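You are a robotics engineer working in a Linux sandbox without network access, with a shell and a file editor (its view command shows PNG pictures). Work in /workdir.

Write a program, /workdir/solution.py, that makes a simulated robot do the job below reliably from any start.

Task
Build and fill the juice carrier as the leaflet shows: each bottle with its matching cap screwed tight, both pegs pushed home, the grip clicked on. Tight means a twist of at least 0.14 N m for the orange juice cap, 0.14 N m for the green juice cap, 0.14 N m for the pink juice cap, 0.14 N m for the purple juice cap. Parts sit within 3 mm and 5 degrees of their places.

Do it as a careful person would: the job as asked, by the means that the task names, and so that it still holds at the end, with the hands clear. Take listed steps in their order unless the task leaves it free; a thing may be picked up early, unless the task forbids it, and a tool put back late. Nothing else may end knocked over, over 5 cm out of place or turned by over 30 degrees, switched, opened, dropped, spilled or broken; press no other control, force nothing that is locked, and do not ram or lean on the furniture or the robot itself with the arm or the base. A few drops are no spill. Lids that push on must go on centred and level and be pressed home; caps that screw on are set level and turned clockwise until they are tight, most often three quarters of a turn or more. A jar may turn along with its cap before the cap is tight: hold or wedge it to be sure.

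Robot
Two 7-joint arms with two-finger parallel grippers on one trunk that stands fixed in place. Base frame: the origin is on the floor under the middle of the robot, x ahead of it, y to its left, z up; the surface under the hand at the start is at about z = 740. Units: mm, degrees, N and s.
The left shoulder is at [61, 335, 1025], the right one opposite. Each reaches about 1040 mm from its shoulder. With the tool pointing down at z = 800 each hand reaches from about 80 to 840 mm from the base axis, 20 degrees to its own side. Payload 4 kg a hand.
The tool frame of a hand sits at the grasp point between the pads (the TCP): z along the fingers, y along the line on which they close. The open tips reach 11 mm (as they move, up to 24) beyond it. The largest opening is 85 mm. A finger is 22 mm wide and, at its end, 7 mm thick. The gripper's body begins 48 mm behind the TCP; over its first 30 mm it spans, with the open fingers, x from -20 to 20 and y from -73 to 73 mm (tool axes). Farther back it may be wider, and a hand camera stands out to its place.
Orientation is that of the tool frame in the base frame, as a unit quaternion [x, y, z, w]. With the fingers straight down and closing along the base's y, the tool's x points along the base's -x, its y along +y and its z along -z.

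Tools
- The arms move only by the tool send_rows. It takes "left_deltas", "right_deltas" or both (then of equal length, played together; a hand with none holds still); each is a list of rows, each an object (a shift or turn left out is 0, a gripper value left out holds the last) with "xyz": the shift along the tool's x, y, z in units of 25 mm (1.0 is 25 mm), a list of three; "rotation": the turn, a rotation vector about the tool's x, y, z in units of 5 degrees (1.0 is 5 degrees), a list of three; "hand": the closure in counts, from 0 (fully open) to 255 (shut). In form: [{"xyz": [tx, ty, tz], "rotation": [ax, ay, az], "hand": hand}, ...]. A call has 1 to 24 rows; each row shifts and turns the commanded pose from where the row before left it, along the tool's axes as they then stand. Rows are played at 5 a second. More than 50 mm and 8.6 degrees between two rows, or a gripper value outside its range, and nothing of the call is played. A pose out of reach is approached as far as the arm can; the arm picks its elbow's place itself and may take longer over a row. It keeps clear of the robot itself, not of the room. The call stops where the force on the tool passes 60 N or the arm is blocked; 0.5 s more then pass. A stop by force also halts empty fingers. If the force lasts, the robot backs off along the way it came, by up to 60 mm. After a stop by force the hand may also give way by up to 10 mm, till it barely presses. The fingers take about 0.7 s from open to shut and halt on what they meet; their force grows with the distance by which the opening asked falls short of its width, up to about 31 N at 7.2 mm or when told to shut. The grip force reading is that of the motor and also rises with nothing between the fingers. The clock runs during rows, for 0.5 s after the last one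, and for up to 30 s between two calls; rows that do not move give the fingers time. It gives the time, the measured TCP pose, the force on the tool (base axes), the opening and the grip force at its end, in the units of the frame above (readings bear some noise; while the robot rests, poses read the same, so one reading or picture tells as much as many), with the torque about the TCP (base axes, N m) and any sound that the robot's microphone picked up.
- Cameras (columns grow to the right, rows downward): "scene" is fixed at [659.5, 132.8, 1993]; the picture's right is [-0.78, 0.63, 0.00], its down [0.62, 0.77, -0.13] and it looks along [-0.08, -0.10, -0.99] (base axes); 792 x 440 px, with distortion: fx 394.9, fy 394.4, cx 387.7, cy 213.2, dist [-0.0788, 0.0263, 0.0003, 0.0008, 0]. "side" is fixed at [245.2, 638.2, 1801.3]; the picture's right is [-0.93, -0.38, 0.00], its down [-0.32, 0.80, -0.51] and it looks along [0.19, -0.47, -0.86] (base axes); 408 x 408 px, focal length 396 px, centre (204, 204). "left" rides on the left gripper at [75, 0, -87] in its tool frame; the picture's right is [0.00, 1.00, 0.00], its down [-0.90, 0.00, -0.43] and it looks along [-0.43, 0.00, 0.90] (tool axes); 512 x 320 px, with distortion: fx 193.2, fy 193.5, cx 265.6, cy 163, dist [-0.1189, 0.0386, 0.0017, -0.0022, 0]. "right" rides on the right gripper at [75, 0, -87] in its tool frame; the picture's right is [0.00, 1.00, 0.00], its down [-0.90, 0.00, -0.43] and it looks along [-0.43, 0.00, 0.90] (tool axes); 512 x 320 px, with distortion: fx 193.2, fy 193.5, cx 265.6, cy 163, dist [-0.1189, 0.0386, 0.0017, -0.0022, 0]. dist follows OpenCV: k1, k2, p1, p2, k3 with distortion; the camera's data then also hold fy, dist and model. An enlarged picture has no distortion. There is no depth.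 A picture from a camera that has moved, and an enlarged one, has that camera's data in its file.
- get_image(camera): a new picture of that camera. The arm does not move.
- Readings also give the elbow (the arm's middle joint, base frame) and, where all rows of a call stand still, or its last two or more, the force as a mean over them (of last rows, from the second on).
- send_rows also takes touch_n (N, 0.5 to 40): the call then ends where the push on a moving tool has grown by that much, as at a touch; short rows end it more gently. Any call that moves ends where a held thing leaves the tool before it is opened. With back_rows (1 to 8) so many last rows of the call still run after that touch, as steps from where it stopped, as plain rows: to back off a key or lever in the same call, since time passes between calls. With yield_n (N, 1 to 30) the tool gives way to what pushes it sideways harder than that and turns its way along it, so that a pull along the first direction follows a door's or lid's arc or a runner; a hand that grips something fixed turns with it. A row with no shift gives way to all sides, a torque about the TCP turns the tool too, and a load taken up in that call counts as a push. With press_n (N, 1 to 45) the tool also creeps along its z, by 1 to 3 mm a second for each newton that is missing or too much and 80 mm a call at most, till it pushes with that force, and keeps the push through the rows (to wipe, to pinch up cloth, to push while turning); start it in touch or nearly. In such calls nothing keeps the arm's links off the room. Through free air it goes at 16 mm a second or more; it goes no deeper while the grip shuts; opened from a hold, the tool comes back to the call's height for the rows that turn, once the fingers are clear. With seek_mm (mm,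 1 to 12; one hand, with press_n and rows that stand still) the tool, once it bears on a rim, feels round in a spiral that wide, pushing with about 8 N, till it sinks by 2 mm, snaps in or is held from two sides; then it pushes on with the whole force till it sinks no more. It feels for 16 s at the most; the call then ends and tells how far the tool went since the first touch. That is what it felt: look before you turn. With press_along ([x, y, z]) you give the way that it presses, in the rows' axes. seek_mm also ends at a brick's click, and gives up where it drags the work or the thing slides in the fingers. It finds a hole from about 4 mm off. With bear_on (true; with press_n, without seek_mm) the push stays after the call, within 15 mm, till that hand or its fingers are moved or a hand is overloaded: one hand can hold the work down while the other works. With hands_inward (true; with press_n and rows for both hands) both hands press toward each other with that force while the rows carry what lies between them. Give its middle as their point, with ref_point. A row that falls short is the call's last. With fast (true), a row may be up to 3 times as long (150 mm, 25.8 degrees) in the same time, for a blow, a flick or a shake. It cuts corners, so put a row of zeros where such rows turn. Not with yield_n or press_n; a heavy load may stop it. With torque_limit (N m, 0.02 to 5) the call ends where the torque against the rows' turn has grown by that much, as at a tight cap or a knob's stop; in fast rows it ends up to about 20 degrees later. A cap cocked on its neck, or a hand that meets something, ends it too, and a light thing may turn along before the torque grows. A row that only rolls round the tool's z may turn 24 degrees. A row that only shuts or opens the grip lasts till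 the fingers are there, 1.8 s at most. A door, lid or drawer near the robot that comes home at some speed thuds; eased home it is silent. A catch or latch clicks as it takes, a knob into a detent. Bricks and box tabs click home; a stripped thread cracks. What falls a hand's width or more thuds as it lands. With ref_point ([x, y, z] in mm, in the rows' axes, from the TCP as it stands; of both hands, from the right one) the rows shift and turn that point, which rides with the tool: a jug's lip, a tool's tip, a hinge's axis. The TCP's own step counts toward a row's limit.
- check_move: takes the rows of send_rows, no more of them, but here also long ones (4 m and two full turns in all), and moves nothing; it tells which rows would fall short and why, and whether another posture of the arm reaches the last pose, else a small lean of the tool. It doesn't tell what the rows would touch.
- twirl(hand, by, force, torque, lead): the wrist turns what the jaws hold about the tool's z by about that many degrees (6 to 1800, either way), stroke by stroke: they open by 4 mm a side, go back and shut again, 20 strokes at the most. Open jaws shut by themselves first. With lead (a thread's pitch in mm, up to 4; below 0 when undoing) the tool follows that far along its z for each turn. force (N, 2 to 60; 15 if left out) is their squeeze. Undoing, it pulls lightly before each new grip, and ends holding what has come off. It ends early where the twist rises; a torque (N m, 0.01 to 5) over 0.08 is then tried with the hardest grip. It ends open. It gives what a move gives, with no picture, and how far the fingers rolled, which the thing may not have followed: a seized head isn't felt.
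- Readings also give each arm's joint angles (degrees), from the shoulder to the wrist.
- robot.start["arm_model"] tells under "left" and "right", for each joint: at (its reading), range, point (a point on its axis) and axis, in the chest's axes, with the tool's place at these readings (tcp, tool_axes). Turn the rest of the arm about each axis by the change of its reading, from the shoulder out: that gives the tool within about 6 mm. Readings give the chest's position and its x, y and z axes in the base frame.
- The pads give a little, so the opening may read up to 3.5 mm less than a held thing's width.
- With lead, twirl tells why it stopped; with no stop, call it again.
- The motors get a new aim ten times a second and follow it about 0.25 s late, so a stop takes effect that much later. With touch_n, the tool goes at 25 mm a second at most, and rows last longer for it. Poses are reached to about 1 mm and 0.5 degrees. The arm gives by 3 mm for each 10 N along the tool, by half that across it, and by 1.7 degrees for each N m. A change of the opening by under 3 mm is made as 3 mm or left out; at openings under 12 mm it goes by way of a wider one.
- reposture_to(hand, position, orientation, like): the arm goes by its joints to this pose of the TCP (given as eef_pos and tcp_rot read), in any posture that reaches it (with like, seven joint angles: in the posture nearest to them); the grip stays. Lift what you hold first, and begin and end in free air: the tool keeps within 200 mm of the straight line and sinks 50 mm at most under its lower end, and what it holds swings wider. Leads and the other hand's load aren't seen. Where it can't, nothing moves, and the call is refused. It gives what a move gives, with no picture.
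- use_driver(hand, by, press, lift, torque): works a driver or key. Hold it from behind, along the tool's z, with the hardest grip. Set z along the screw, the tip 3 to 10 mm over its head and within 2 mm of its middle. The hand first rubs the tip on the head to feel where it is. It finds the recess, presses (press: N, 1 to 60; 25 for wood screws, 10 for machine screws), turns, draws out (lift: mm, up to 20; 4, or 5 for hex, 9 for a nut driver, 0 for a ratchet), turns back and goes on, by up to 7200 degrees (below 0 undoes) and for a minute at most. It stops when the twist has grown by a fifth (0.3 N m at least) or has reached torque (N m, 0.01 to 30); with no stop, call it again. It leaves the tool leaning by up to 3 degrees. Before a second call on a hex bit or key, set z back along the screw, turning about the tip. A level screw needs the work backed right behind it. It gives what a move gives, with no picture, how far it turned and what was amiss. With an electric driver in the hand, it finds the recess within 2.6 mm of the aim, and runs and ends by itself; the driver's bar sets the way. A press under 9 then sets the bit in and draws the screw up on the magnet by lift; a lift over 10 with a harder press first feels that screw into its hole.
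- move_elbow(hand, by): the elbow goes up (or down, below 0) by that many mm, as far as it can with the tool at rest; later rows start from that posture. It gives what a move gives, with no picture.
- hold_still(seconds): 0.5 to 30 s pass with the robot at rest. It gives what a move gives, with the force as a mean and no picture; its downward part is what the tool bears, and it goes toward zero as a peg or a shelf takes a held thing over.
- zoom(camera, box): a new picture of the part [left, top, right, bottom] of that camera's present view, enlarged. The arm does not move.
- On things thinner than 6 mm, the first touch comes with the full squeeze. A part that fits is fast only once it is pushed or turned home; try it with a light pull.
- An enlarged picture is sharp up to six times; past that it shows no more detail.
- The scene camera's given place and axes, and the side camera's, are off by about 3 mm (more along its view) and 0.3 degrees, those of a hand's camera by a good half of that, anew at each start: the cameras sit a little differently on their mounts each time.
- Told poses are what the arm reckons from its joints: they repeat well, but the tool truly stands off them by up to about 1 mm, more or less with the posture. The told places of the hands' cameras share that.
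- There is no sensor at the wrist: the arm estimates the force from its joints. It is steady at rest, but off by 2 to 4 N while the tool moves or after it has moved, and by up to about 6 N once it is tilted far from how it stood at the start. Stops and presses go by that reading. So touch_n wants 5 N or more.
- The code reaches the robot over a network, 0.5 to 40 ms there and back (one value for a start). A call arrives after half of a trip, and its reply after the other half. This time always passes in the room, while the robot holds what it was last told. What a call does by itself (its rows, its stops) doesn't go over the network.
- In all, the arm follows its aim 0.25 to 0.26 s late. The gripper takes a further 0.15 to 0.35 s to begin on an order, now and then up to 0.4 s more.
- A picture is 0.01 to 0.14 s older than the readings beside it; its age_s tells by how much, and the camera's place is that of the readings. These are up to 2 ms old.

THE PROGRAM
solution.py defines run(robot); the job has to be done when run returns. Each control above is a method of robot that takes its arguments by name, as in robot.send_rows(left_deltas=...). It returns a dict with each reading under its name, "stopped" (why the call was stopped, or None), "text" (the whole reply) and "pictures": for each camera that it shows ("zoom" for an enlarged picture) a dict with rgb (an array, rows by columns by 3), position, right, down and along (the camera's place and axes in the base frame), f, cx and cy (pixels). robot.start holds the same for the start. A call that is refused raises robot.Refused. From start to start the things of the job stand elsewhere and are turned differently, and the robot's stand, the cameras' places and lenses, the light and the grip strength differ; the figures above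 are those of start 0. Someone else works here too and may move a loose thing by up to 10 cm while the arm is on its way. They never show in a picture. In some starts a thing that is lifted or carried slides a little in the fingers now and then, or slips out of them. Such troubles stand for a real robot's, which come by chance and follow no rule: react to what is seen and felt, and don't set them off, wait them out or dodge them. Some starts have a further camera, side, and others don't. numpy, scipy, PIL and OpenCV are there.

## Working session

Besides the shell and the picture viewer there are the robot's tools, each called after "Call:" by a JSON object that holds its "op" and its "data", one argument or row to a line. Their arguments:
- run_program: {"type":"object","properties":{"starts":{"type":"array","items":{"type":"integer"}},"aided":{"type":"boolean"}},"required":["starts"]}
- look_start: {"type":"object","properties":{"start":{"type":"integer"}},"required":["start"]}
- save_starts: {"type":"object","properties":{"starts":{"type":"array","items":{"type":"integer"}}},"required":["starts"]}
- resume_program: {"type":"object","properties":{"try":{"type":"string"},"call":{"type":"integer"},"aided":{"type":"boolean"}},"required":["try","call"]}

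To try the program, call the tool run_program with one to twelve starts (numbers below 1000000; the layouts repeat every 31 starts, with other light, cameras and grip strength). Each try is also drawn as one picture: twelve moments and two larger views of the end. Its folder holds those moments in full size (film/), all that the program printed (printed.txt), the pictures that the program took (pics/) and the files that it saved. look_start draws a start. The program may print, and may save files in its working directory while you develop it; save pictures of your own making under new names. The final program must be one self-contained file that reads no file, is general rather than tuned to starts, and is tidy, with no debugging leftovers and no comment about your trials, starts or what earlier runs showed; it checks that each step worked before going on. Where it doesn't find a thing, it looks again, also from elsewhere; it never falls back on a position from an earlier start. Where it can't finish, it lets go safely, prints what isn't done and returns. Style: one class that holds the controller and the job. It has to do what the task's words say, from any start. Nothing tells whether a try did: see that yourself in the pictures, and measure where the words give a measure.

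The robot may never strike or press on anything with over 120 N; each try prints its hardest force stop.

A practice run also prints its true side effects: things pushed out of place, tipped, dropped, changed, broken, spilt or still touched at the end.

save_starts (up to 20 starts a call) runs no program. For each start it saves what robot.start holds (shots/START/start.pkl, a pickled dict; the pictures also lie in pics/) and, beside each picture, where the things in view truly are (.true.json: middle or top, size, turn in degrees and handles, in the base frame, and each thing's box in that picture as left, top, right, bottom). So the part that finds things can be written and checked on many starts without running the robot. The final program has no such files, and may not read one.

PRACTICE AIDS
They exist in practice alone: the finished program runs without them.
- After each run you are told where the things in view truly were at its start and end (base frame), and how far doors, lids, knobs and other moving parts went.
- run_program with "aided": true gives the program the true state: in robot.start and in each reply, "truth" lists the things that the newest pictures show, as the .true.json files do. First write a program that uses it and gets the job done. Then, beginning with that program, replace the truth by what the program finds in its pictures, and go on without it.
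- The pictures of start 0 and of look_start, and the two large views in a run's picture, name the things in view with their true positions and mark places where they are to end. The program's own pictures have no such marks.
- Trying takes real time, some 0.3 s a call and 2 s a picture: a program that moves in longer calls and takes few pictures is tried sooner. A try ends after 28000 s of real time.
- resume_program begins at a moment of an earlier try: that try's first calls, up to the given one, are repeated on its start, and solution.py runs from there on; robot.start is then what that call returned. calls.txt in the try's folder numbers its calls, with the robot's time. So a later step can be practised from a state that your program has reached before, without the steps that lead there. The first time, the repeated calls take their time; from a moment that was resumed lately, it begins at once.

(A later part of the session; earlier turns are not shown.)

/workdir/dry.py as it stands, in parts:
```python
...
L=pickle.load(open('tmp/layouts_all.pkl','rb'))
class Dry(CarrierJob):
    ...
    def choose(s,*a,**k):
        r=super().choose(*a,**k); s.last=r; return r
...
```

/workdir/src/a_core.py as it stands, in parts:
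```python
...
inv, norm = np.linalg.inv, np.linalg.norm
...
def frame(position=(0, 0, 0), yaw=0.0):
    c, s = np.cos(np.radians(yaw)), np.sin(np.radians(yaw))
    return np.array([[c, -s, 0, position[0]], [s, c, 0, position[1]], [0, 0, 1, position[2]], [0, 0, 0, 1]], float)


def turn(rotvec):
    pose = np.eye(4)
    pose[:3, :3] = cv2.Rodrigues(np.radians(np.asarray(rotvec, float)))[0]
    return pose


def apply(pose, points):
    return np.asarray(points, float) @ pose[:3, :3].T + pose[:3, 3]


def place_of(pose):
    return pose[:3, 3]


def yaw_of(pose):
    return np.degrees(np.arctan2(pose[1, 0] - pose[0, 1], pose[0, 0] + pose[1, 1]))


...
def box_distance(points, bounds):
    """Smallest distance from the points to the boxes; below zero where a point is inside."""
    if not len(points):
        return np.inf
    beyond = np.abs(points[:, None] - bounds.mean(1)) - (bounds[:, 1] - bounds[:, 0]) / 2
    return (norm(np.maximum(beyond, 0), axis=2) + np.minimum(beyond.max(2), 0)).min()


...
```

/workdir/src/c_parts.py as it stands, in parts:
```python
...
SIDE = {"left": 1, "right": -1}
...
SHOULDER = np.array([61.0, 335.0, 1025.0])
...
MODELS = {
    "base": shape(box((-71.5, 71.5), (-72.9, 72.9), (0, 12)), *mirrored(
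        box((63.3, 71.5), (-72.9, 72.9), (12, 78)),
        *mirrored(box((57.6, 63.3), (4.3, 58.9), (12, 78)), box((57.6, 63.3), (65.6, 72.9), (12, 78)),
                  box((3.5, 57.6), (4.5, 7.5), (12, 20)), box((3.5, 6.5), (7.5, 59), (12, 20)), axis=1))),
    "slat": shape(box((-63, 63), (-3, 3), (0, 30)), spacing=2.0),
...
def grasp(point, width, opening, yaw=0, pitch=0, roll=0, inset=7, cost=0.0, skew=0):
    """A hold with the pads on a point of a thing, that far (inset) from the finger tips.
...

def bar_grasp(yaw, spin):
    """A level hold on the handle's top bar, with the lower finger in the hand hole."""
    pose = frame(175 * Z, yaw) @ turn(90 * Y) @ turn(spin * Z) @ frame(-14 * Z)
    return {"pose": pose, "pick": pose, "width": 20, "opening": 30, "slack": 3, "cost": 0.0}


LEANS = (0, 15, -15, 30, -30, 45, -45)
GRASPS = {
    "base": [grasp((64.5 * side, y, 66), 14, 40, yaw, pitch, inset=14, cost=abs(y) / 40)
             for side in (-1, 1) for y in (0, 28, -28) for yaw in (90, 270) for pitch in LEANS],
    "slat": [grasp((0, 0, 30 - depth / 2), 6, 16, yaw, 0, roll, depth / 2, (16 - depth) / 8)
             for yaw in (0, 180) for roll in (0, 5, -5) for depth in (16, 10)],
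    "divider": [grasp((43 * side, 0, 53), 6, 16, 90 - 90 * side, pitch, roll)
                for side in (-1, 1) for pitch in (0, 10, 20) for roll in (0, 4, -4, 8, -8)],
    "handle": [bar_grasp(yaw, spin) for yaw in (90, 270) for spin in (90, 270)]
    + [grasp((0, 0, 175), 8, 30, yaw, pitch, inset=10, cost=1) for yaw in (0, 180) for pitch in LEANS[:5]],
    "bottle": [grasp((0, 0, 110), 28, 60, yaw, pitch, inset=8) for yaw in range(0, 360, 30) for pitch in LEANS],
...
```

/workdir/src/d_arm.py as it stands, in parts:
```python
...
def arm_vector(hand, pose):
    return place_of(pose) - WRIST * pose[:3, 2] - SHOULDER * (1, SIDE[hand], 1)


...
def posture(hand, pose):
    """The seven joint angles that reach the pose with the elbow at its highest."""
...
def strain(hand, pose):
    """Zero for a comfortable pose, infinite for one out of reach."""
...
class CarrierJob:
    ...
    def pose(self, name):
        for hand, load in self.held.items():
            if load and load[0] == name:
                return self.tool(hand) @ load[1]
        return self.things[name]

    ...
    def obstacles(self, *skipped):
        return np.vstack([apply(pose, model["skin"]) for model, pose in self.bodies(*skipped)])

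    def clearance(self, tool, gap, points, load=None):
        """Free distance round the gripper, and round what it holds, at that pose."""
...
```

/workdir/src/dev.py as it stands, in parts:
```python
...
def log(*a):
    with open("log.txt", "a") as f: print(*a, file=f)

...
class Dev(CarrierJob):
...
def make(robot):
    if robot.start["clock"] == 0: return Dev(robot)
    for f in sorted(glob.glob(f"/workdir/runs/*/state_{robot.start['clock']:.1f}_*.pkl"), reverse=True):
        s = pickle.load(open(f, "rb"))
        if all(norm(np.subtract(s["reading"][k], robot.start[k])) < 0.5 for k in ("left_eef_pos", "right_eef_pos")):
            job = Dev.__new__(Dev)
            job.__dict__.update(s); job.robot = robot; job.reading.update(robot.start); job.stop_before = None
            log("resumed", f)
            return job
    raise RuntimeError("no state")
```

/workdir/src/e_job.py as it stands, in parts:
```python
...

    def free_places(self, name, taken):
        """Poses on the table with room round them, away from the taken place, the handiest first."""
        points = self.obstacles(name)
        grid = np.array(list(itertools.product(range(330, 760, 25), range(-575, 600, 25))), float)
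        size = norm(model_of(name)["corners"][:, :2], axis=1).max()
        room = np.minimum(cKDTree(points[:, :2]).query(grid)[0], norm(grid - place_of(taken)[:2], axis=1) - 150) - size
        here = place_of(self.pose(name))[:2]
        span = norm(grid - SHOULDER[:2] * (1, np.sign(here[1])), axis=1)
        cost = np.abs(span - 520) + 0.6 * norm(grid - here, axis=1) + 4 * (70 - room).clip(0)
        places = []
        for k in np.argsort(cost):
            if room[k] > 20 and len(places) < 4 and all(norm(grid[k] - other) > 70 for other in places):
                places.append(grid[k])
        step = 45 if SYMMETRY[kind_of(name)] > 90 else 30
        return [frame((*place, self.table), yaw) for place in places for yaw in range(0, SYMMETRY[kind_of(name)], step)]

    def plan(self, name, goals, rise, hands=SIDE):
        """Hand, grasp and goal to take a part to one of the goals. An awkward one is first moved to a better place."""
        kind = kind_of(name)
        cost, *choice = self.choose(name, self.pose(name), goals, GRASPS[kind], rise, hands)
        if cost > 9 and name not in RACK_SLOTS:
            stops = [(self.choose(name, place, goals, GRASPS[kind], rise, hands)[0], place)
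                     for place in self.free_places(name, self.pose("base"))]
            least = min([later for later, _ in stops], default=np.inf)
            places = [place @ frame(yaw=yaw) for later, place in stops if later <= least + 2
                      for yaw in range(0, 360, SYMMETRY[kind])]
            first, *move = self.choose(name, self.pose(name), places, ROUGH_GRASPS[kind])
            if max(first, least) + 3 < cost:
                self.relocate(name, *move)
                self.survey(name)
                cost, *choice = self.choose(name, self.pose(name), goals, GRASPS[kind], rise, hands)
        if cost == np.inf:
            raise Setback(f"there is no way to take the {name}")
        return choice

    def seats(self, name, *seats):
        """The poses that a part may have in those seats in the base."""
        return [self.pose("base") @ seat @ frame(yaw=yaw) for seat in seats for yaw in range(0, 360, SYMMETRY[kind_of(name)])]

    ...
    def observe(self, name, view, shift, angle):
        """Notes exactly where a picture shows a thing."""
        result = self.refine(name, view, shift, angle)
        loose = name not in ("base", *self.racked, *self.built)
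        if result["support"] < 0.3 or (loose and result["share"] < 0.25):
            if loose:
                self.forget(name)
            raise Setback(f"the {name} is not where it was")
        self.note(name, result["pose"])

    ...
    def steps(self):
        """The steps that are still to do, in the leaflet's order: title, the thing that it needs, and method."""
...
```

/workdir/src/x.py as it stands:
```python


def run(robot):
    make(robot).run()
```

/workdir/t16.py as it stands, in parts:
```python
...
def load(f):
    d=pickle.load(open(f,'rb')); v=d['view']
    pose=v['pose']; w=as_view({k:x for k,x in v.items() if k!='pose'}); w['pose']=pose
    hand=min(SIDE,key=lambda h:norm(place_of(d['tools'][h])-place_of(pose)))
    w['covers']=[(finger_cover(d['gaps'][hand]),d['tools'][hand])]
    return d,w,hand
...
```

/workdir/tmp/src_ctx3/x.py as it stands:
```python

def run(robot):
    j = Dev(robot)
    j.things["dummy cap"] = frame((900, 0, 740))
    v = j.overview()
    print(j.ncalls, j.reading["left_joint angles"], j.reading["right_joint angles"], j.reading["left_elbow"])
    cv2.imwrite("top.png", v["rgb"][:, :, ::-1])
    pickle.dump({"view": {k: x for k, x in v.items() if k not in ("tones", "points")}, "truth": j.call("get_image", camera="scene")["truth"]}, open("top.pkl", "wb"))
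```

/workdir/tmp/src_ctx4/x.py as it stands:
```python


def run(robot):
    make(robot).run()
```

```bash
cd /workdir && cat > ed.py <<'E'
def sub(path, old, new, count=1):
    s=open(path).read()
    assert old in s, (path, old[:60])
    open(path,'w').write(s.replace(old,new,count))
def between(path, a, b, new):
    s=open(path).read()
    i=s.index(a); j=s.index(b,i+1)
    open(path,'w').write(s[:i]+new+s[j:])
E
python3 - <<'E'
from ed import *
sub('src/e_job.py','def free_places(self, name, taken):','def free_places(self, name, taken, hands=SIDE):')
sub('src/e_job.py','''        span = norm(grid - SHOULDER[:2] * (1, np.sign(here[1])), axis=1)
        cost = np.abs(span - 520) + 0.6''','''        taker = max(hands, key=lambda hand: SIDE[hand] * here[1])
        spans = [norm(grid - SHOULDER[:2] * (1, side), axis=1) for side in (SIDE[taker], np.sign(here[1]))]
        cost = np.abs(spans[0] - 520) + 2 * (spans[1] - 650).clip(0) + 0.6''')
sub('src/e_job.py','for place in self.free_places(name, self.pose("base"))]','for place in self.free_places(name, self.pose("base"), hands)]')
sub('src/e_job.py','''        loose = name not in ("base", *self.racked, *self.built)
        if result''','''        loose = name not in ("base", *self.racked, *self.built)
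        if result["count"] < 30 and not loose:
            return
        if result''')
E
./build.sh dev.py x.py;(python3 dry.py 0 1 2 3 4 5 6 7 8 9 > tmp/d1.txt 2>&1 & python3 dry.py 10 11 12 13 14 15 16 17 18 > tmp/d2.txt 2>&1; wait); cat tmp/d1.txt tmp/d2.txt | sed -E 's/pl1:.*(ha[a-z]:|!!there is no way to take the han)/... \1/; s/\(b0,0,c30 l0\)//g' | cut -c1-260
cat > t17.py <<'E'
from dry import *
np.set_printoptions(precision=0,suppress=True,linewidth=200)
j=Dry(L[3])
for _,name,step in j.steps():
    if name=='handle': break
    step(name)
print(place_of(j.pose('base')),yaw_of(j.pose('base')),place_of(j.pose('handle')),yaw_of(j.pose('handle')),place_of(j.pose('leaflet')))
pts=j.obstacles('handle')
for hand in SIDE:
  for h in GRASPS['handle']:
    t=j.pose('handle')@h['pick']
    print(hand,h['width'],round(norm(arm_vector(hand,t))),posture(hand,t),round(strain(hand,t),1),round(min(j.clearance(t@frame(-b*Z),30,pts) for b in (0,20,45,85))),[ (round(strain(hand,g@h['pose']),1),round(strain(hand,frame(74*Z)@g@h['pose']),1)) for g in j.seats('handle',frame(12*Z))])
E
python3 t17.py
```

```text
ok 0.7
0 <orange bottle l 0 [533, 94]>[555, 175]> <base l 0 [422, -170]>[440, 0]> ... hah:l0L pe1:l1  <peg 2 l 0 [521, 269]>[455, 250]> pe2:r1  grg:l0 3s
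1 <base l 0 [598, 33]>[440, -20]> ... hah:l0L <peg 1 l 0 [648, 339]>[580, 400]> pe1:l1  <peg 2 r 1 [428, 109]>[330, 175]> pe2:r1  grg:r0 6s
2 <base l 0 [706, 108]>[400, 0]> ... hah:l0L <peg 1 l 0 [782, 474]>[555, 500]> pe1:l1  pe2:r1  grg:l1 3s
3 <green cap l 0 [417, -37]>[455, -200]> <base l 0 [641, 118]>[420, 60]> ... !!there is no way to take the handle!! <peg 1 l 0 [628, 407]>[455, 325]> pe1:r3  pe2:l1  grg:l1 5s
4 <base l 0 [619, 48]>[400, 20]> ... hah:r0L pe1:l1  <peg 2 l 0 [819, 333]>[655, 75]> pe2:r1  grg:l0 3s
5 <base l 0 [496, -42]>[460, -40]> ... hah:l0L pe1:l8  <peg 2 l 6 [942, 111]>[680, 50]> pe2:r2  grg:l0 3s
6 <base l 0 [519, -15]>[440, 0]> ... hah:l0L <peg 1 l 2 [871, 304]>[455, 300]> pe1:r1  pe2:l2  grg:l0 5s
7 <green cap l 0 [437, 34]>[480, 225]> <base l 0 [687, 67]>[440, 0]> ... hah:l0L <peg 1 l 0 [709, 415]>[480, 225]> pe1:r1  pe2:l1  grg:l0 3s
8 <base l 0 [509, -52]>[440, -20]> ... hah:l0L <peg 1 l 0 [670, 314]>[455, 350]> pe1:r3  pe2:l1  grg:r0 3s
9 <pink cap l 0 [473, 19]>[330, -225]> <orange bottle l 0 [380, 30]>[555, 500]> <base l 0 [599, 108]>[440, 0]> ... hah:l0L <peg 1 l 0 [658, 446]>[580, 475]> pe1:l1  <peg 2 l 0 [488, 311]>[455, 300]> pe2:r2  grg:l0 5s
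10 <orange bottle l 0 [457, -14]>[330, 225]> <base r 0 [758, -129]>[440, 0]> ... hah:l0L pe1:l1  pe2:r4  <grip l 2 [888, 155]>[655, 300]> grg:l0 3s
11 <orange bottle l 0 [555, 30]>[530, 250]> <base l 0 [697, 39]>[400, 40]> ... hah:r1L pe1:l1  <peg 2 l 0 [480, 161]>[480, 275]> pe2:r1  grg:l0 4s
12 <base l 0 [527, 7]>[440, 0]> ... hah:l0L pe1:l6  pe2:r1  grg:l0 2s
13 <purple bottle l 0 [430, -14]>[330, 225]> <base l 0 [602, -43]>[440, 0]> ... hah:l0L <peg 1 l 0 [503, 425]>[555, 450]> pe1:l1  <peg 2 l 1 [802, 364]>[330, 225]> pe2:r1  grg:l5 6s
14 <base l 0 [497, 28]>[440, 20]> ... hah:r0L <peg 1 l 0 [820, 251]>[580, 450]> pe1:l1  <peg 2 l 0 [439, 219]>[455, 225]> pe2:r1  grg:l0 4s
15 <base l 0 [573, 87]>[400, 40]> ... hah:r0L <peg 1 l 0 [668, 434]>[555, 500]> pe1:l1  <peg 2 l 0 [526, 377]>[455, 350]> pe2:r3  grg:l0 3s
16 <base l 0 [648, 142]>[540, 40]> ... hah:l0L pe1:l2  <peg 2 l 0 [638, 449]>[455, 275]> pe2:r2  grg:l0 5s
17 <base l 0 [483, 37]>[440, 0]> ... hah:l0L <peg 1 l 0 [726, 396]>[655, 125]> pe1:r1  pe2:l1  grg:l0 3s
18 <base l 0 [550, 34]>[440, 0]> ... hah:l1L <peg 1 l 1 [842, 423]>[655, 150]> pe1:r2  pe2:l1  grg:r0 3s
[420.  60. 740.] -94.00000000000001 [772. 311. 752.] -82.27336676593234 [865.  14. 740.]
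left 20 408 [ 10.  59.   0. 114. -18. -84. -88.] 0.1 30 [(np.float64(3.5), inf), (inf, inf)]
left 20 408 [ 10.  59.   0. 114. -18. -84.  92.] 0.0 30 [(np.float64(2.4), inf), (inf, inf)]
left 20 1036 [  -1.   93.    0.    6.  143. -169. -127.] inf 13 [(inf, inf), (np.float64(3.5), inf)]
left 20 1036 [  -1.   93.    0.    6.  143. -169.   53.] inf 30 [(inf, inf), (np.float64(2.4), inf)]
left 8 746 [   2.   70.    0.    6.   -0.  104. -100.] inf 30 [(np.float64(1.9), np.float64(1.9)), (np.float64(0.0), np.float64(0.0))]
left 8 761 [   8.   71.    0.    6.   15.  107. -102.] inf 30 [(inf, np.float64(2.8)), (np.float64(0.0), np.float64(0.0))]
left 8 734 [ -5.  70.   0.   7. -15. 102. -96.] inf 30 [(np.float64(0.6), np.float64(0.9)), (np.float64(0.0), np.float64(0.0))]
left 8 777 [  14.   74.    0.    6.   30.  110. -104.] inf 30 [(inf, inf), (np.float64(0.0), np.float64(0.0))]
left 8 726 [-11.  67.   0.  19. -30.  95. -89.] inf 30 [(np.float64(0.0), np.float64(0.1)), (np.float64(0.0), np.float64(0.0))]
left 8 746 [  2.  70.   0.   6.  -0. 104.  80.] inf 30 [(np.float64(0.0), np.float64(0.0)), (np.float64(1.9), np.float64(1.9))]
left 8 734 [ -5.  70.   0.   7. -15. 102.  84.] inf 30 [(np.float64(0.0), np.float64(0.0)), (inf, np.float64(2.8))]
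left 8 761 [  8.  71.   0.   6.  15. 107.  78.] inf 30 [(np.float64(0.0), np.float64(0.0)), (np.float64(0.6), np.float64(0.9))]
left 8 726 [-11.  67.   0.  19. -30.  95.  91.] inf 30 [(np.float64(0.0), np.float64(0.0)), (inf, inf)]
left 8 777 [ 14.  74.   0.   6.  30. 110.  76.] inf 30 [(np.float64(0.0), np.float64(0.0)), (np.float64(0.0), np.float64(0.1))]
right 20 724 [ 57.  89.   0.  20. -74. -52. 155.] inf 30 [(np.float64(0.0), np.float64(0.0)), (inf, inf)]
right 20 724 [ 57.  89.   0.  20. -74. -52. -25.] inf 30 [(np.float64(0.0), np.float64(0.0)), (inf, inf)]
right 20 1244 [  34.   92.    0.    6.  106. -153.   18.] inf 13 [(inf, inf), (np.float64(0.0), np.float64(0.0))]
right 20 1244 [  34.   92.    0.    6.  106. -153. -162.] inf 30 [(inf, inf), (np.float64(0.0), np.float64(0.0))]
right 8 987 [ 42.  74.   0.   6.  -0. 100.  55.] inf 30 [(np.float64(0.0), np.float64(0.0)), (inf, inf)]
right 8 940 [ 38.  74.   0.   6. -13.  92.  58.] inf 30 [(np.float64(0.0), np.float64(0.0)), (inf, inf)]
right 8 1033 [ 46.  75.   0.   6.  12. 108.  54.] inf 30 [(np.float64(0.0), np.float64(0.0)), (np.float64(2.3), np.float64(2.5))]
right 8 898 [ 34.  76.   0.   6. -27.  85.  63.] inf 30 [(np.float64(0.0), np.float64(0.0)), (inf, inf)]
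right 8 1076 [ 49.  78.   0.   6.  24. 115.  55.] inf 30 [(np.float64(1.3), inf), (np.float64(0.5), np.float64(1.0))]
right 8 987 [  42.   74.    0.    6.   -0.  100. -125.] inf 30 [(inf, inf), (np.float64(0.0), np.float64(0.0))]
right 8 1033 [  46.   75.    0.    6.   12.  108. -126.] inf 30 [(inf, inf), (np.float64(0.0), np.float64(0.0))]
right 8 940 [  38.   74.    0.    6.  -13.   92. -122.] inf 30 [(np.float64(2.3), np.float64(2.5)), (np.float64(0.0), np.float64(0.0))]
right 8 1076 [  49.   78.    0.    6.   24.  115. -125.] inf 30 [(inf, inf), (np.float64(0.0), np.float64(0.0))]
right 8 898 [  34.   76.    0.    6.  -27.   85. -117.] inf 30 [(np.float64(0.5), np.float64(1.0)), (np.float64(1.3), inf)]
```

```bash
cd /workdir && python3 - <<'E'
from ed import *
between('src/c_parts.py','def bar_grasp','LEANS =','''def bar_grasp(yaw, slant, spin):
    """A level hold on the handle's top bar, with the lower finger in the hand hole."""
    pose = frame(175 * Z, yaw + slant) @ turn(90 * Y) @ turn(spin * Z) @ frame(-14 * Z)
    return {"pose": pose, "pick": pose, "width": 20, "opening": 30, "slack": 3, "cost": (slant / 18) ** 2}


''')
sub('src/c_parts.py','[bar_grasp(yaw, spin) for yaw in (90, 270) for spin in (90, 270)]','[bar_grasp(yaw, slant, spin) for yaw in (90, 270) for slant in (0, 14, -14, 28, -28) for spin in (90, 270)]')
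sub('src/c_parts.py','inset=10, cost=1) for yaw','inset=10, cost=3) for yaw')
E
./build.sh dev.py x.py; cat > t17.py <<'E'
from dry import *
for k in sorted(L):
    j=Dry(L[k]); j.things={n:p for n,p in j.things.items() if n in('rack','handle','leaflet','base','grip','peg 1','peg 2')}
    out=[]
    for x,y,yaw in itertools.product((390,460,540),(-100,0,70),(72,90,108)):
        j.things['base']=frame((x,y,740),yaw)
        if box_distance(apply(inv(j.things['base']),apply(j.pose('rack'),MODELS['rack']['skin'])),np.array([[(-92, -88, 0), (92, 88, 40)]],float))<3: out.append('-');continue
        c,hand,hold,g=j.choose('handle',j.pose('handle'),j.seats('handle',frame(12*Z)),GRASPS['handle'],74)
        out.append('X' if hand is None else f"{hand[0] if hold['width']==20 else hand[0].upper()}{c:.0f}")
    print(k,place_of(j.pose('handle'))[:2],round(yaw_of(j.pose('handle'))),' '.join(out))
E
python3 t17.py
```

```text
ok 0.7
0 [775.26508734 270.36764018] -101 l0 l0 l1 l1 l0 l1 r2 l1 l1 l0 l0 l0 l1 l0 l0 r2 l1 l0 l0 l0 l0 l1 l0 l0 l2 l0 l0
1 [789.04490954 240.54881958] -90 l0 l0 l1 l1 l0 l1 r1 l1 l1 l0 l0 l0 l1 l0 l0 r1 l1 l0 l0 l0 l0 l1 l0 l0 r1 l0 l0
2 [700.08828486 340.12377804] -83 l0 l0 l1 l1 l0 l1 r1 l1 l1 l0 l0 l0 l1 l0 l0 r1 l1 l0 l0 l0 l0 l1 l0 l0 r1 l0 l0
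3 [771.95491836 310.63718979] -82 l0 l0 l1 l1 l0 l1 r1 l1 l1 l0 l0 l0 l1 l0 l0 r1 l1 l0 l0 l0 l0 l1 l0 l0 r1 l0 l0
4 [652.71134022 249.741983  ] -95 l1 l1 l1 r1 r0 l1 r1 r0 r1 r0 l1 l1 r0 r0 l1 r0 r0 r0 r0 l1 l1 r0 r0 r1 r0 r0 r0
5 [614.97517359 175.68051819] -79 l0 l0 l1 r1 - - - - - l0 l0 l0 - - - - - - l0 l0 l0 - - l0 - - -
6 [714.85569719 154.54910914] -120 l0 l0 l1 l1 l0 l1 r1 l1 l1 l0 l0 l0 l1 l0 l0 r1 l1 l0 l0 l0 l0 l1 l0 l0 - - -
7 [767.49731628 276.37722556] -77 l0 l0 l1 r1 l0 l1 r1 r0 r1 l0 l0 l0 r0 l0 l0 r0 r0 l0 l0 l0 l0 r0 l0 l0 r0 r0 -
8 [735.89198768 195.46257868] -82 l0 l0 l1 r1 l0 l1 r1 r0 r0 l0 l0 l0 r0 l0 l0 - - l0 l0 l0 l0 r0 l0 l0 - - -
9 [759.28130931 302.68123017] -97 l0 l0 l1 l1 l0 l1 r2 l1 l1 l0 l0 l0 l1 l0 l0 r2 l1 l0 l0 l0 l0 l1 l0 l0 l2 l0 l0
10 [756.35587331 118.32510211] -92 l0 l0 l1 r1 l0 l1 r1 r0 r1 l0 l0 l0 r0 l0 l0 - r0 l0 l0 l0 l0 - - - - - -
11 [813.21689627 244.30491696] -85 l0 l0 l1 l1 l0 l1 r1 r1 l1 l0 l0 l0 l1 l0 l0 r1 l1 l0 l0 l0 l0 l1 l0 l0 r1 l0 l0
12 [750.70347074 189.47640412] -90 l0 l0 l1 r1 l0 l1 r1 r0 r1 l0 l0 l0 r0 l0 l0 - r0 l0 l0 l0 l0 r0 l0 l0 - - -
13 [716.61072275 174.43307596] -98 l0 l0 l1 r1 l0 l1 r1 r0 r1 l0 l0 l0 r0 l0 l0 - - - l0 l0 l0 r0 l0 l0 - - -
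14 [715.82074302 318.02272618] -71 l0 l0 l1 r1 l0 l1 r1 r0 r1 l0 l0 l0 r0 l0 l0 r0 r0 l0 l0 l0 l0 r0 l0 l0 r0 r0 l0
15 [751.97480259 286.99804217] -77 l0 l0 l1 r1 l0 l1 r1 r0 r1 l0 l0 l0 r0 l0 l0 r0 r0 l0 l0 l0 l0 r0 l0 l0 r0 r0 l0
16 [737.97480259 365.99804217] -77 l0 l0 l1 l1 l0 l1 r1 l1 l1 l0 l0 l0 l1 l0 l0 r1 l1 l0 l0 l0 l0 l1 l0 l0 r1 l0 l0
17 [733.90256201 287.20974105] -94 l0 l0 l1 l1 l0 l1 r1 l1 l1 l0 l0 l0 l1 l0 l0 r1 l1 l0 l0 l0 l0 l1 l0 l0 r1 l0 l0
18 [675.84778792 308.51377029] -95 l0 l0 l1 l1 l0 l1 r1 r1 l1 l0 l0 l1 l1 l0 l1 r1 l1 l0 l0 l0 l1 l1 l0 l0 r1 l1 l0
```

```bash
cd /workdir && python3 - <<'E'
from ed import *
sub('src/c_parts.py','''
    + [grasp((0, 0, 175), 8, 30, yaw, pitch, inset=10, cost=3) for yaw in (0, 180) for pitch in LEANS[:5]],''',',')
E
./build.sh dev.py x.py; grep -n '"handle": \[' -A1 src/c_parts.py
```

```text
ok 0.8
127:    "handle": [bar_grasp(yaw, slant, spin) for yaw in (90, 270) for slant in (0, 14, -14, 28, -28) for spin in (90, 270)],
128-    "bottle": [grasp((0, 0, 110), 28, 60, yaw, pitch, inset=8) for yaw in range(0, 360, 30) for pitch in LEANS],
```

Call:
{"op": "resume_program", "data": {
  "try": "031_start1",
  "call": 442,
  "aided": true
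}}

```text
start 1: the program crashed; ended at 897 s after 0 calls; force stops 0; side effects: none; picture: runs/032_start1/film.png
truly, at the start (base frame, mm): carrier base middle [597.0, 28.0, 779.0], turned 74.0 degrees; plain slat middle [644.0, 234.0, 767.0], turned -89.0 degrees; green slat middle [609.0, 234.0, 767.0], turned -89.0 degrees; plain slat middle [714.0, 235.0, 767.0], turned -89.0 degrees; green slat middle [679.0, 234.0, 767.0], turned -89.0 degrees; cross divider middle [749.0, 235.0, 782.0], turned -89.0 degrees; handle board middle [789.0, 235.0, 844.0], turned -89.0 degrees; locking peg middle [419.0, 110.0, 748.0], turned -38.0 degrees; locking peg middle [637.0, 333.0, 748.0], turned 8.0 degrees; mango juice bottle middle [723.0, -161.0, 799.0], turned -4.0 degrees; lime juice bottle middle [616.0, -385.0, 799.0], turned -167.0 degrees; guava juice bottle middle [545.0, -147.0, 799.0], turned -101.0 degrees; grape juice bottle middle [762.0, -29.0, 799.0], turned 178.0 degrees; orange juice cap middle [642.0, -294.0, 747.0], turned -58.0 degrees; green juice cap middle [804.0, -162.0, 747.0], turned 47.0 degrees; pink juice cap middle [636.0, -207.0, 747.0], turned 29.0 degrees
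truly, at the end (base frame, mm): carrier base middle [423.0, -10.0, 779.0], turned 80.0 degrees; plain slat middle [361.0, 0.0, 767.0], turned -100.0 degrees; green slat middle [361.0, 1.0, 797.0], turned -100.0 degrees; plain slat middle [485.0, -21.0, 767.0], turned -100.0 degrees; green slat middle [485.0, -22.0, 797.0], turned -100.0 degrees; cross divider middle [423.0, -11.0, 782.0], turned -10.0 degrees; handle board middle [414.0, -8.0, 897.0], turned -100.0 degrees; locking peg middle [419.0, 110.0, 748.0], turned -38.0 degrees; locking peg middle [637.0, 333.0, 748.0], turned 8.0 degrees; mango juice bottle middle [451.0, -47.0, 811.0], turned 79.0 degrees; lime juice bottle middle [461.0, 15.0, 811.0], turned -102.0 degrees; guava juice bottle middle [396.0, 27.0, 811.0], turned -102.0 degrees; grape juice bottle middle [386.0, -35.0, 811.0], turned 169.0 degrees; orange juice cap middle [451.0, -47.0, 865.0], turned -124.0 degrees; green juice cap middle [461.0, 15.0, 865.0], turned -25.0 degrees; pink juice cap middle [396.0, 27.0, 865.0], turned -44.0 degrees
Traceback (most recent call last):
  File "solution.py", line 1661, in run
    make(robot).run()
    ~~~~^^^^^^^
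  File "solution.py", line 1657, in make
    raise RuntimeError("no state")
RuntimeError: no state
```

```bash
cd /workdir; sed -n '425,450p' runs/031_start1/calls.txt | cut -c1-200; head -3 runs/031_start1/calls.txt | cut -c1-200; ls runs/032_start1; cat runs/032_start1/calls.txt | tail -5 | cut -c1-200; cat runs/032_start1/printed.txt | head
```

```text
425 872.5 s send_rows
426 873.8 s send_rows
427 875.3 s send_rows
428 879.9 s send_rows
429 879.9 s get_image
430 881.2 s send_rows
431 882.1 s send_rows
432 885.4 s send_rows
433 887.3 s send_rows
434 888.2 s send_rows
435 891.5 s send_rows
436 892.9 s send_rows
437 893.8 s send_rows
438 897.1 s send_rows
439 898.0 s send_rows
440 899.1 s send_rows
441 900.6 s send_rows
442 900.6 s zoom
443 902.4 s send_rows
444 912.8 s reposture_to
445 918.1 s send_rows
446 919.6 s send_rows
447 919.6 s get_image
448 919.6 s zoom
449 919.7 s zoom
450 919.7 s zoom
1 5.5 s send_rows
2 7.2 s send_rows
3 12.7 s send_rows
calls.txt
film
film.png
pics
printed.txt
solution.py
438 893.2 s send_rows
439 894.2 s send_rows
440 895.3 s send_rows
441 896.8 s send_rows
442 896.8 s zoom
Traceback (most recent call last):
  File "solution.py", line 1661, in run
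    make(robot).run()
    ~~~~^^^^^^^
  File "solution.py", line 1657, in make
    raise RuntimeError("no state")
```

View /workdir/runs/032_start1/film.png

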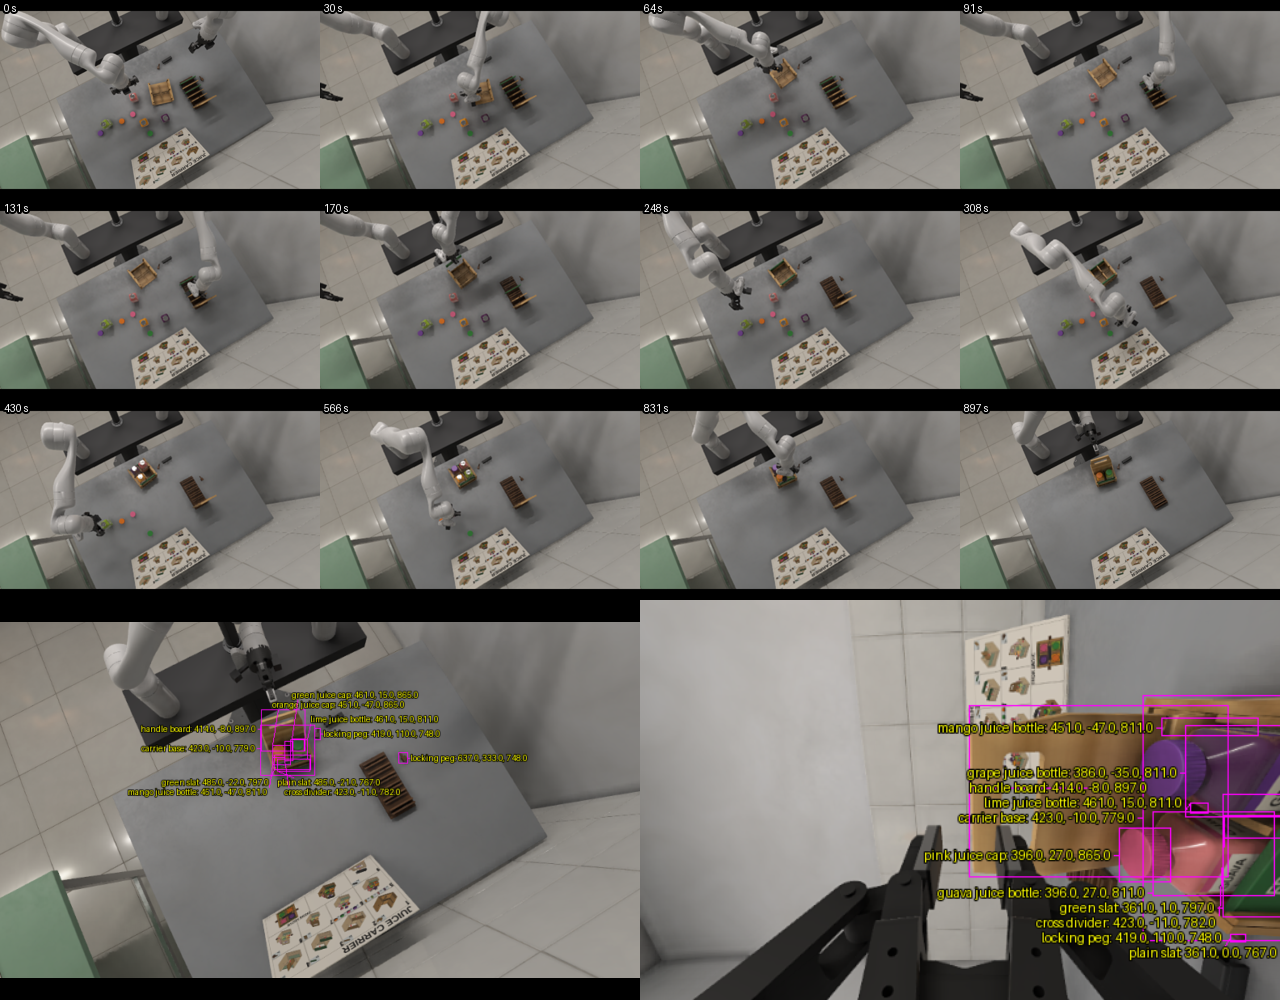

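```bash
cd /workdir && paste <(head -442 runs/031_start1/calls.txt) <(head -442 runs/032_start1/calls.txt) | awk '{d=$6-$2; if (d-p>0.15||p-d>0.15) print $1,$2,$6,$4,d; p=d}' | head -20; nproc; uptime
```

```text
432 885.4 884.6 send_rows -0.8
433 887.3 885.6 send_rows -1.7
435 891.5 888.9 send_rows -2.6
436 892.9 889.8 send_rows -3.1
438 897.1 893.2 send_rows -3.9
2
 01:54:08 up 15:05,  0 users,  load average: 0.00, 0.00, 0.01
```

```bash
cd /workdir && python3 - <<'E'
from ed import *
between('src/dev.py','    for f in sorted(glob.glob(f"/workdir/runs/*/state_','            job = Dev.__new__','''    files = [f for f in glob.glob("/workdir/runs/*/state_*.pkl") if abs(float(f.split("_")[-2]) - robot.start["clock"]) < 6]
    for f in sorted(files, key=lambda f: (round(abs(float(f.split("_")[-2]) - robot.start["clock"])), -os.path.getmtime(f))):
        s = pickle.load(open(f, "rb"))
        if all(norm(np.subtract(s["reading"][k], robot.start[k])) < 3 for k in ("left_eef_pos", "right_eef_pos")):
''')
E
./build.sh dev.py x.py; cat > lg.sh <<'E'
#!/bin/bash
# short digest of a run's log
for d in "$@"; do echo "#### $d: $(cat runs/$d/printed.txt | grep -v 'force stop' | head -12 | cut -c1-160 | tr '\n' '|')"; tail -1 runs/$d/log.txt; grep -E '^!!' runs/$d/log.txt | cut -c1-160 | head -12; done
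E
chmod +x lg.sh
```

```text
ok 1.3
```

Call:
{"op": "run_program", "data": {
  "starts": [0,3,5,6],
  "aided": true
}}

```text
start 0: the program ran to its end; ended at 1113 s after 607 calls; force stops 0; side effects: none; picture: runs/033_start0/film.png
truly, at the start (base frame, mm): carrier base middle [422.0, -170.0, 779.0], turned -35.0 degrees; plain slat middle [633.0, 298.0, 767.0], turned -101.0 degrees; green slat middle [598.0, 304.0, 767.0], turned -101.0 degrees; plain slat middle [702.0, 284.0, 767.0], turned -101.0 degrees; green slat middle [667.0, 291.0, 767.0], turned -101.0 degrees; cross divider middle [736.0, 278.0, 782.0], turned -101.0 degrees; handle board middle [775.0, 270.0, 844.0], turned -101.0 degrees; locking peg middle [556.0, 567.0, 748.0], turned 132.0 degrees; locking peg middle [511.0, 270.0, 748.0], turned -5.0 degrees; mango juice bottle middle [533.0, 94.0, 799.0], turned -21.0 degrees; lime juice bottle middle [693.0, 60.0, 799.0], turned -17.0 degrees; guava juice bottle middle [769.0, -467.0, 799.0], turned 80.0 degrees; grape juice bottle middle [690.0, -120.0, 799.0], turned 160.0 degrees; orange juice cap middle [571.0, -277.0, 747.0], turned -49.0 degrees; green juice cap middle [694.0, -192.0, 747.0], turned 100.0 degrees; pink juice cap middle [697.0, -333.0, 747.0], turned 83.0 degrees
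truly, at the end (base frame, mm): carrier base middle [435.0, 1.0, 779.0], turned 85.0 degrees; plain slat middle [497.0, -5.0, 767.0], turned -95.0 degrees; green slat middle [497.0, -4.0, 797.0], turned -95.0 degrees; plain slat middle [373.0, 6.0, 767.0], turned -95.0 degrees; green slat middle [373.0, 7.0, 797.0], turned -95.0 degrees; cross divider middle [435.0, 1.0, 782.0], turned 175.0 degrees; handle board middle [435.0, 1.0, 844.0], turned -95.0 degrees; locking peg middle [441.0, 72.0, 800.0], turned 86.0 degrees; locking peg middle [429.0, -69.0, 800.0], turned -95.0 degrees; mango juice bottle middle [404.0, 35.0, 811.0], turned -7.0 degrees; lime juice bottle middle [400.0, -29.0, 811.0], turned -96.0 degrees; guava juice bottle middle [467.0, -35.0, 811.0], turned 84.0 degrees; grape juice bottle middle [472.0, 30.0, 811.0], turned 174.0 degrees; orange juice cap middle [404.0, 35.0, 865.0], turned 35.0 degrees; green juice cap middle [400.0, -29.0, 865.0], turned 154.0 degrees; pink juice cap middle [467.0, -35.0, 865.0], turned 46.0 degrees
The carrier is done.

start 3: the program ran to its end; ended at 1122 s after 610 calls; force stops 0; side effects: none; picture: runs/033_start3/film.png
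truly, at the start (base frame, mm): carrier base middle [641.0, 122.0, 779.0], turned 173.0 degrees; plain slat middle [626.0, 298.0, 767.0], turned -82.0 degrees; green slat middle [591.0, 293.0, 767.0], turned -82.0 degrees; plain slat middle [695.0, 308.0, 767.0], turned -82.0 degrees; green slat middle [660.0, 303.0, 767.0], turned -82.0 degrees; cross divider middle [730.0, 313.0, 782.0], turned -82.0 degrees; handle board middle [769.0, 319.0, 844.0], turned -82.0 degrees; locking peg middle [539.0, 465.0, 748.0], turned 62.0 degrees; locking peg middle [616.0, 415.0, 748.0], turned -18.0 degrees; mango juice bottle middle [558.0, -50.0, 799.0], turned 87.0 degrees; lime juice bottle middle [778.0, 121.0, 799.0], turned -115.0 degrees; guava juice bottle middle [623.0, -233.0, 799.0], turned -162.0 degrees; grape juice bottle middle [555.0, -134.0, 799.0], turned 77.0 degrees; orange juice cap middle [736.0, -71.0, 747.0], turned -88.0 degrees; green juice cap middle [418.0, -35.0, 747.0], turned 57.0 degrees; pink juice cap middle [725.0, -280.0, 747.0], turned -73.0 degrees
truly, at the end (base frame, mm): carrier base middle [535.0, 22.0, 779.0], turned -73.0 degrees; plain slat middle [595.0, 41.0, 767.0], turned -73.0 degrees; green slat middle [595.0, 41.0, 797.0], turned -73.0 degrees; plain slat middle [475.0, 3.0, 767.0], turned -73.0 degrees; green slat middle [475.0, 4.0, 797.0], turned -73.0 degrees; cross divider middle [535.0, 22.0, 782.0], turned 17.0 degrees; handle board middle [772.0, 318.0, 844.0], turned -84.0 degrees; locking peg middle [539.0, 465.0, 748.0], turned 62.0 degrees; locking peg middle [616.0, 415.0, 748.0], turned -18.0 degrees; mango juice bottle middle [493.0, 44.0, 811.0], turned 108.0 degrees; lime juice bottle middle [513.0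, -18.0, 811.0], turned -163.0 degrees; guava juice bottle middle [575.0, 1.0, 811.0], turned -72.0 degrees; grape juice bottle middle [558.0, 63.0, 811.0], turned 106.0 degrees; orange juice cap middle [738.0, -68.0, 747.0], turned -85.0 degrees; green juice cap middle [418.0, -35.0, 747.0], turned 57.0 degrees; pink juice cap middle [653.0, -203.0, 747.0], turned -165.0 degrees
pink bottle: the pink bottle does not go in
pink cap: the pink cap slipped out of the fingers
pink cap: the pink cap does not screw on
pink cap: the pink cap does not screw on
pink cap: the pink cap does not screw on
pink cap: the pink cap does not screw on
Not done: pink cap, orange cap, green cap, handle, peg 1, peg 2, pressing the pegs, grip, clicking the grip

start 5: the program ran to its end; ended at 1155 s after 626 calls; force stops 0; side effects: none; picture: runs/033_start5/film.png
truly, at the start (base frame, mm): carrier base middle [501.0, -41.0, 779.0], turned 159.0 degrees; plain slat middle [474.0, 150.0, 767.0], turned -79.0 degrees; green slat middle [440.0, 143.0, 767.0], turned -79.0 degrees; plain slat middle [543.0, 164.0, 767.0], turned -79.0 degrees; green slat middle [508.0, 157.0, 767.0], turned -79.0 degrees; cross divider middle [577.0, 170.0, 782.0], turned -79.0 degrees; handle board middle [616.0, 178.0, 844.0], turned -79.0 degrees; locking peg middle [950.0, 104.0, 748.0], turned 117.0 degrees; locking peg middle [467.0, 387.0, 748.0], turned -143.0 degrees; mango juice bottle middle [747.0, 16.0, 799.0], turned -136.0 degrees; lime juice bottle middle [703.0, -139.0, 799.0], turned -31.0 degrees; guava juice bottle middle [430.0, -208.0, 799.0], turned -136.0 degrees; grape juice bottle middle [572.0, -205.0, 799.0], turned -117.0 degrees; orange juice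 cap middle [646.0, -244.0, 747.0], turned -27.0 degrees; green juice cap middle [438.0, -340.0, 747.0], turned -110.0 degrees; pink juice cap middle [661.0, -469.0, 747.0], turned 122.0 degrees
truly, at the end (base frame, mm): carrier base middle [464.0, -33.0, 779.0], turned -105.0 degrees; plain slat middle [524.0, -49.0, 767.0], turned -105.0 degrees; green slat middle [524.0, -48.0, 797.0], turned -105.0 degrees; plain slat middle [403.0, -17.0, 767.0], turned -105.0 degrees; green slat middle [403.0, -17.0, 797.0], turned -105.0 degrees; cross divider middle [464.0, -33.0, 782.0], turned 165.0 degrees; handle board middle [464.0, -33.0, 844.0], turned -105.0 degrees; locking peg middle [481.0, 35.0, 799.0], turned 76.0 degrees; locking peg middle [445.0, -100.0, 799.0], turned -105.0 degrees; mango juice bottle middle [438.0, 6.0, 811.0], turned 164.0 degrees; lime juice bottle middle [422.0, -55.0, 811.0], turned -16.0 degrees; guava juice bottle middle [489.0, -73.0, 811.0], turned -106.0 degrees; grape juice bottle middle [503.0, -10.0, 811.0], turned -106.0 degrees; orange juice cap middle [438.0, 6.0, 865.0], turned 49.0 degrees; green juice cap middle [422.0, -55.0, 865.0], turned -67.0 degrees; pink juice cap middle [489.0, -73.0, 865.0], turned -155.0 degrees
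orange bottle: the orange bottle slipped out of the fingers
The carrier is done.

start 6: the program ran to its end; ended at 476 s after 284 calls; force stops 0; side effects: none; picture: runs/033_start6/film.png
truly, at the start (base frame, mm): carrier base middle [518.0, -21.0, 779.0], turned -121.0 degrees; plain slat middle [588.0, 221.0, 767.0], turned -120.0 degrees; green slat middle [557.0, 239.0, 767.0], turned -120.0 degrees; plain slat middle [648.0, 186.0, 767.0], turned -120.0 degrees; green slat middle [618.0, 204.0, 767.0], turned -120.0 degrees; cross divider middle [679.0, 169.0, 782.0], turned -120.0 degrees; handle board middle [713.0, 149.0, 844.0], turned -120.0 degrees; locking peg middle [865.0, 305.0, 748.0], turned -74.0 degrees; locking peg middle [758.0, 391.0, 748.0], turned -158.0 degrees; mango juice bottle middle [709.0, 10.0, 799.0], turned 35.0 degrees; lime juice bottle middle [699.0, -143.0, 799.0], turned 48.0 degrees; guava juice bottle middle [427.0, -188.0, 799.0], turned -56.0 degrees; grape juice bottle middle [571.0, -362.0, 799.0], turned -7.0 degrees; orange juice cap middle [783.0, -334.0, 747.0], turned 58.0 degrees; green juice cap middle [821.0, -409.0, 747.0], turned -172.0 degrees; pink juice cap middle [762.0, -265.0, 747.0], turned 173.0 degrees
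truly, at the end (base frame, mm): carrier base middle [440.0, -4.0, 779.0], turned -73.0 degrees; plain slat middle [381.0, -22.0, 767.0], turned 107.0 degrees; green slat middle [381.0, -22.0, 797.0], turned 107.0 degrees; plain slat middle [500.0, 14.0, 767.0], turned 107.0 degrees; green slat middle [608.0, 207.0, 763.0], turned -120.0 degrees; cross divider middle [681.0, 169.0, 782.0], turned -120.0 degrees; handle board middle [716.0, 149.0, 844.0], turned -120.0 degrees; locking peg middle [865.0, 305.0, 748.0], turned -74.0 degrees; locking peg middle [758.0, 391.0, 748.0], turned -158.0 degrees; mango juice bottle middle [709.0, 10.0, 799.0], turned 35.0 degrees; lime juice bottle middle [699.0, -143.0, 799.0], turned 48.0 degrees; guava juice bottle middle [427.0, -188.0, 799.0], turned -56.0 degrees; grape juice bottle middle [571.0, -362.0, 799.0], turned -7.0 degrees; orange juice cap middle [783.0, -334.0, 747.0], turned 58.0 degrees; green juice cap middle [821.0, -409.0, 747.0], turned -172.0 degrees; pink juice cap middle [762.0, -265.0, 747.0], turned 173.0 degrees
green slat 2: the green slat 2 does not go in
green slat 2: the green slat 2 slipped out of the fingers
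green slat 2: the green slat 2 is nowhere to be seen
green slat 2: the green slat 2 is nowhere to be seen
green slat 2: the green slat 2 is nowhere to be seen
Not done: green slat 2, divider, purple bottle, pink bottle, orange bottle, green bottle, purple cap, pink cap, orange cap, green cap, handle, peg 1, peg 2, pressing the pegs, grip, clicking the grip
```

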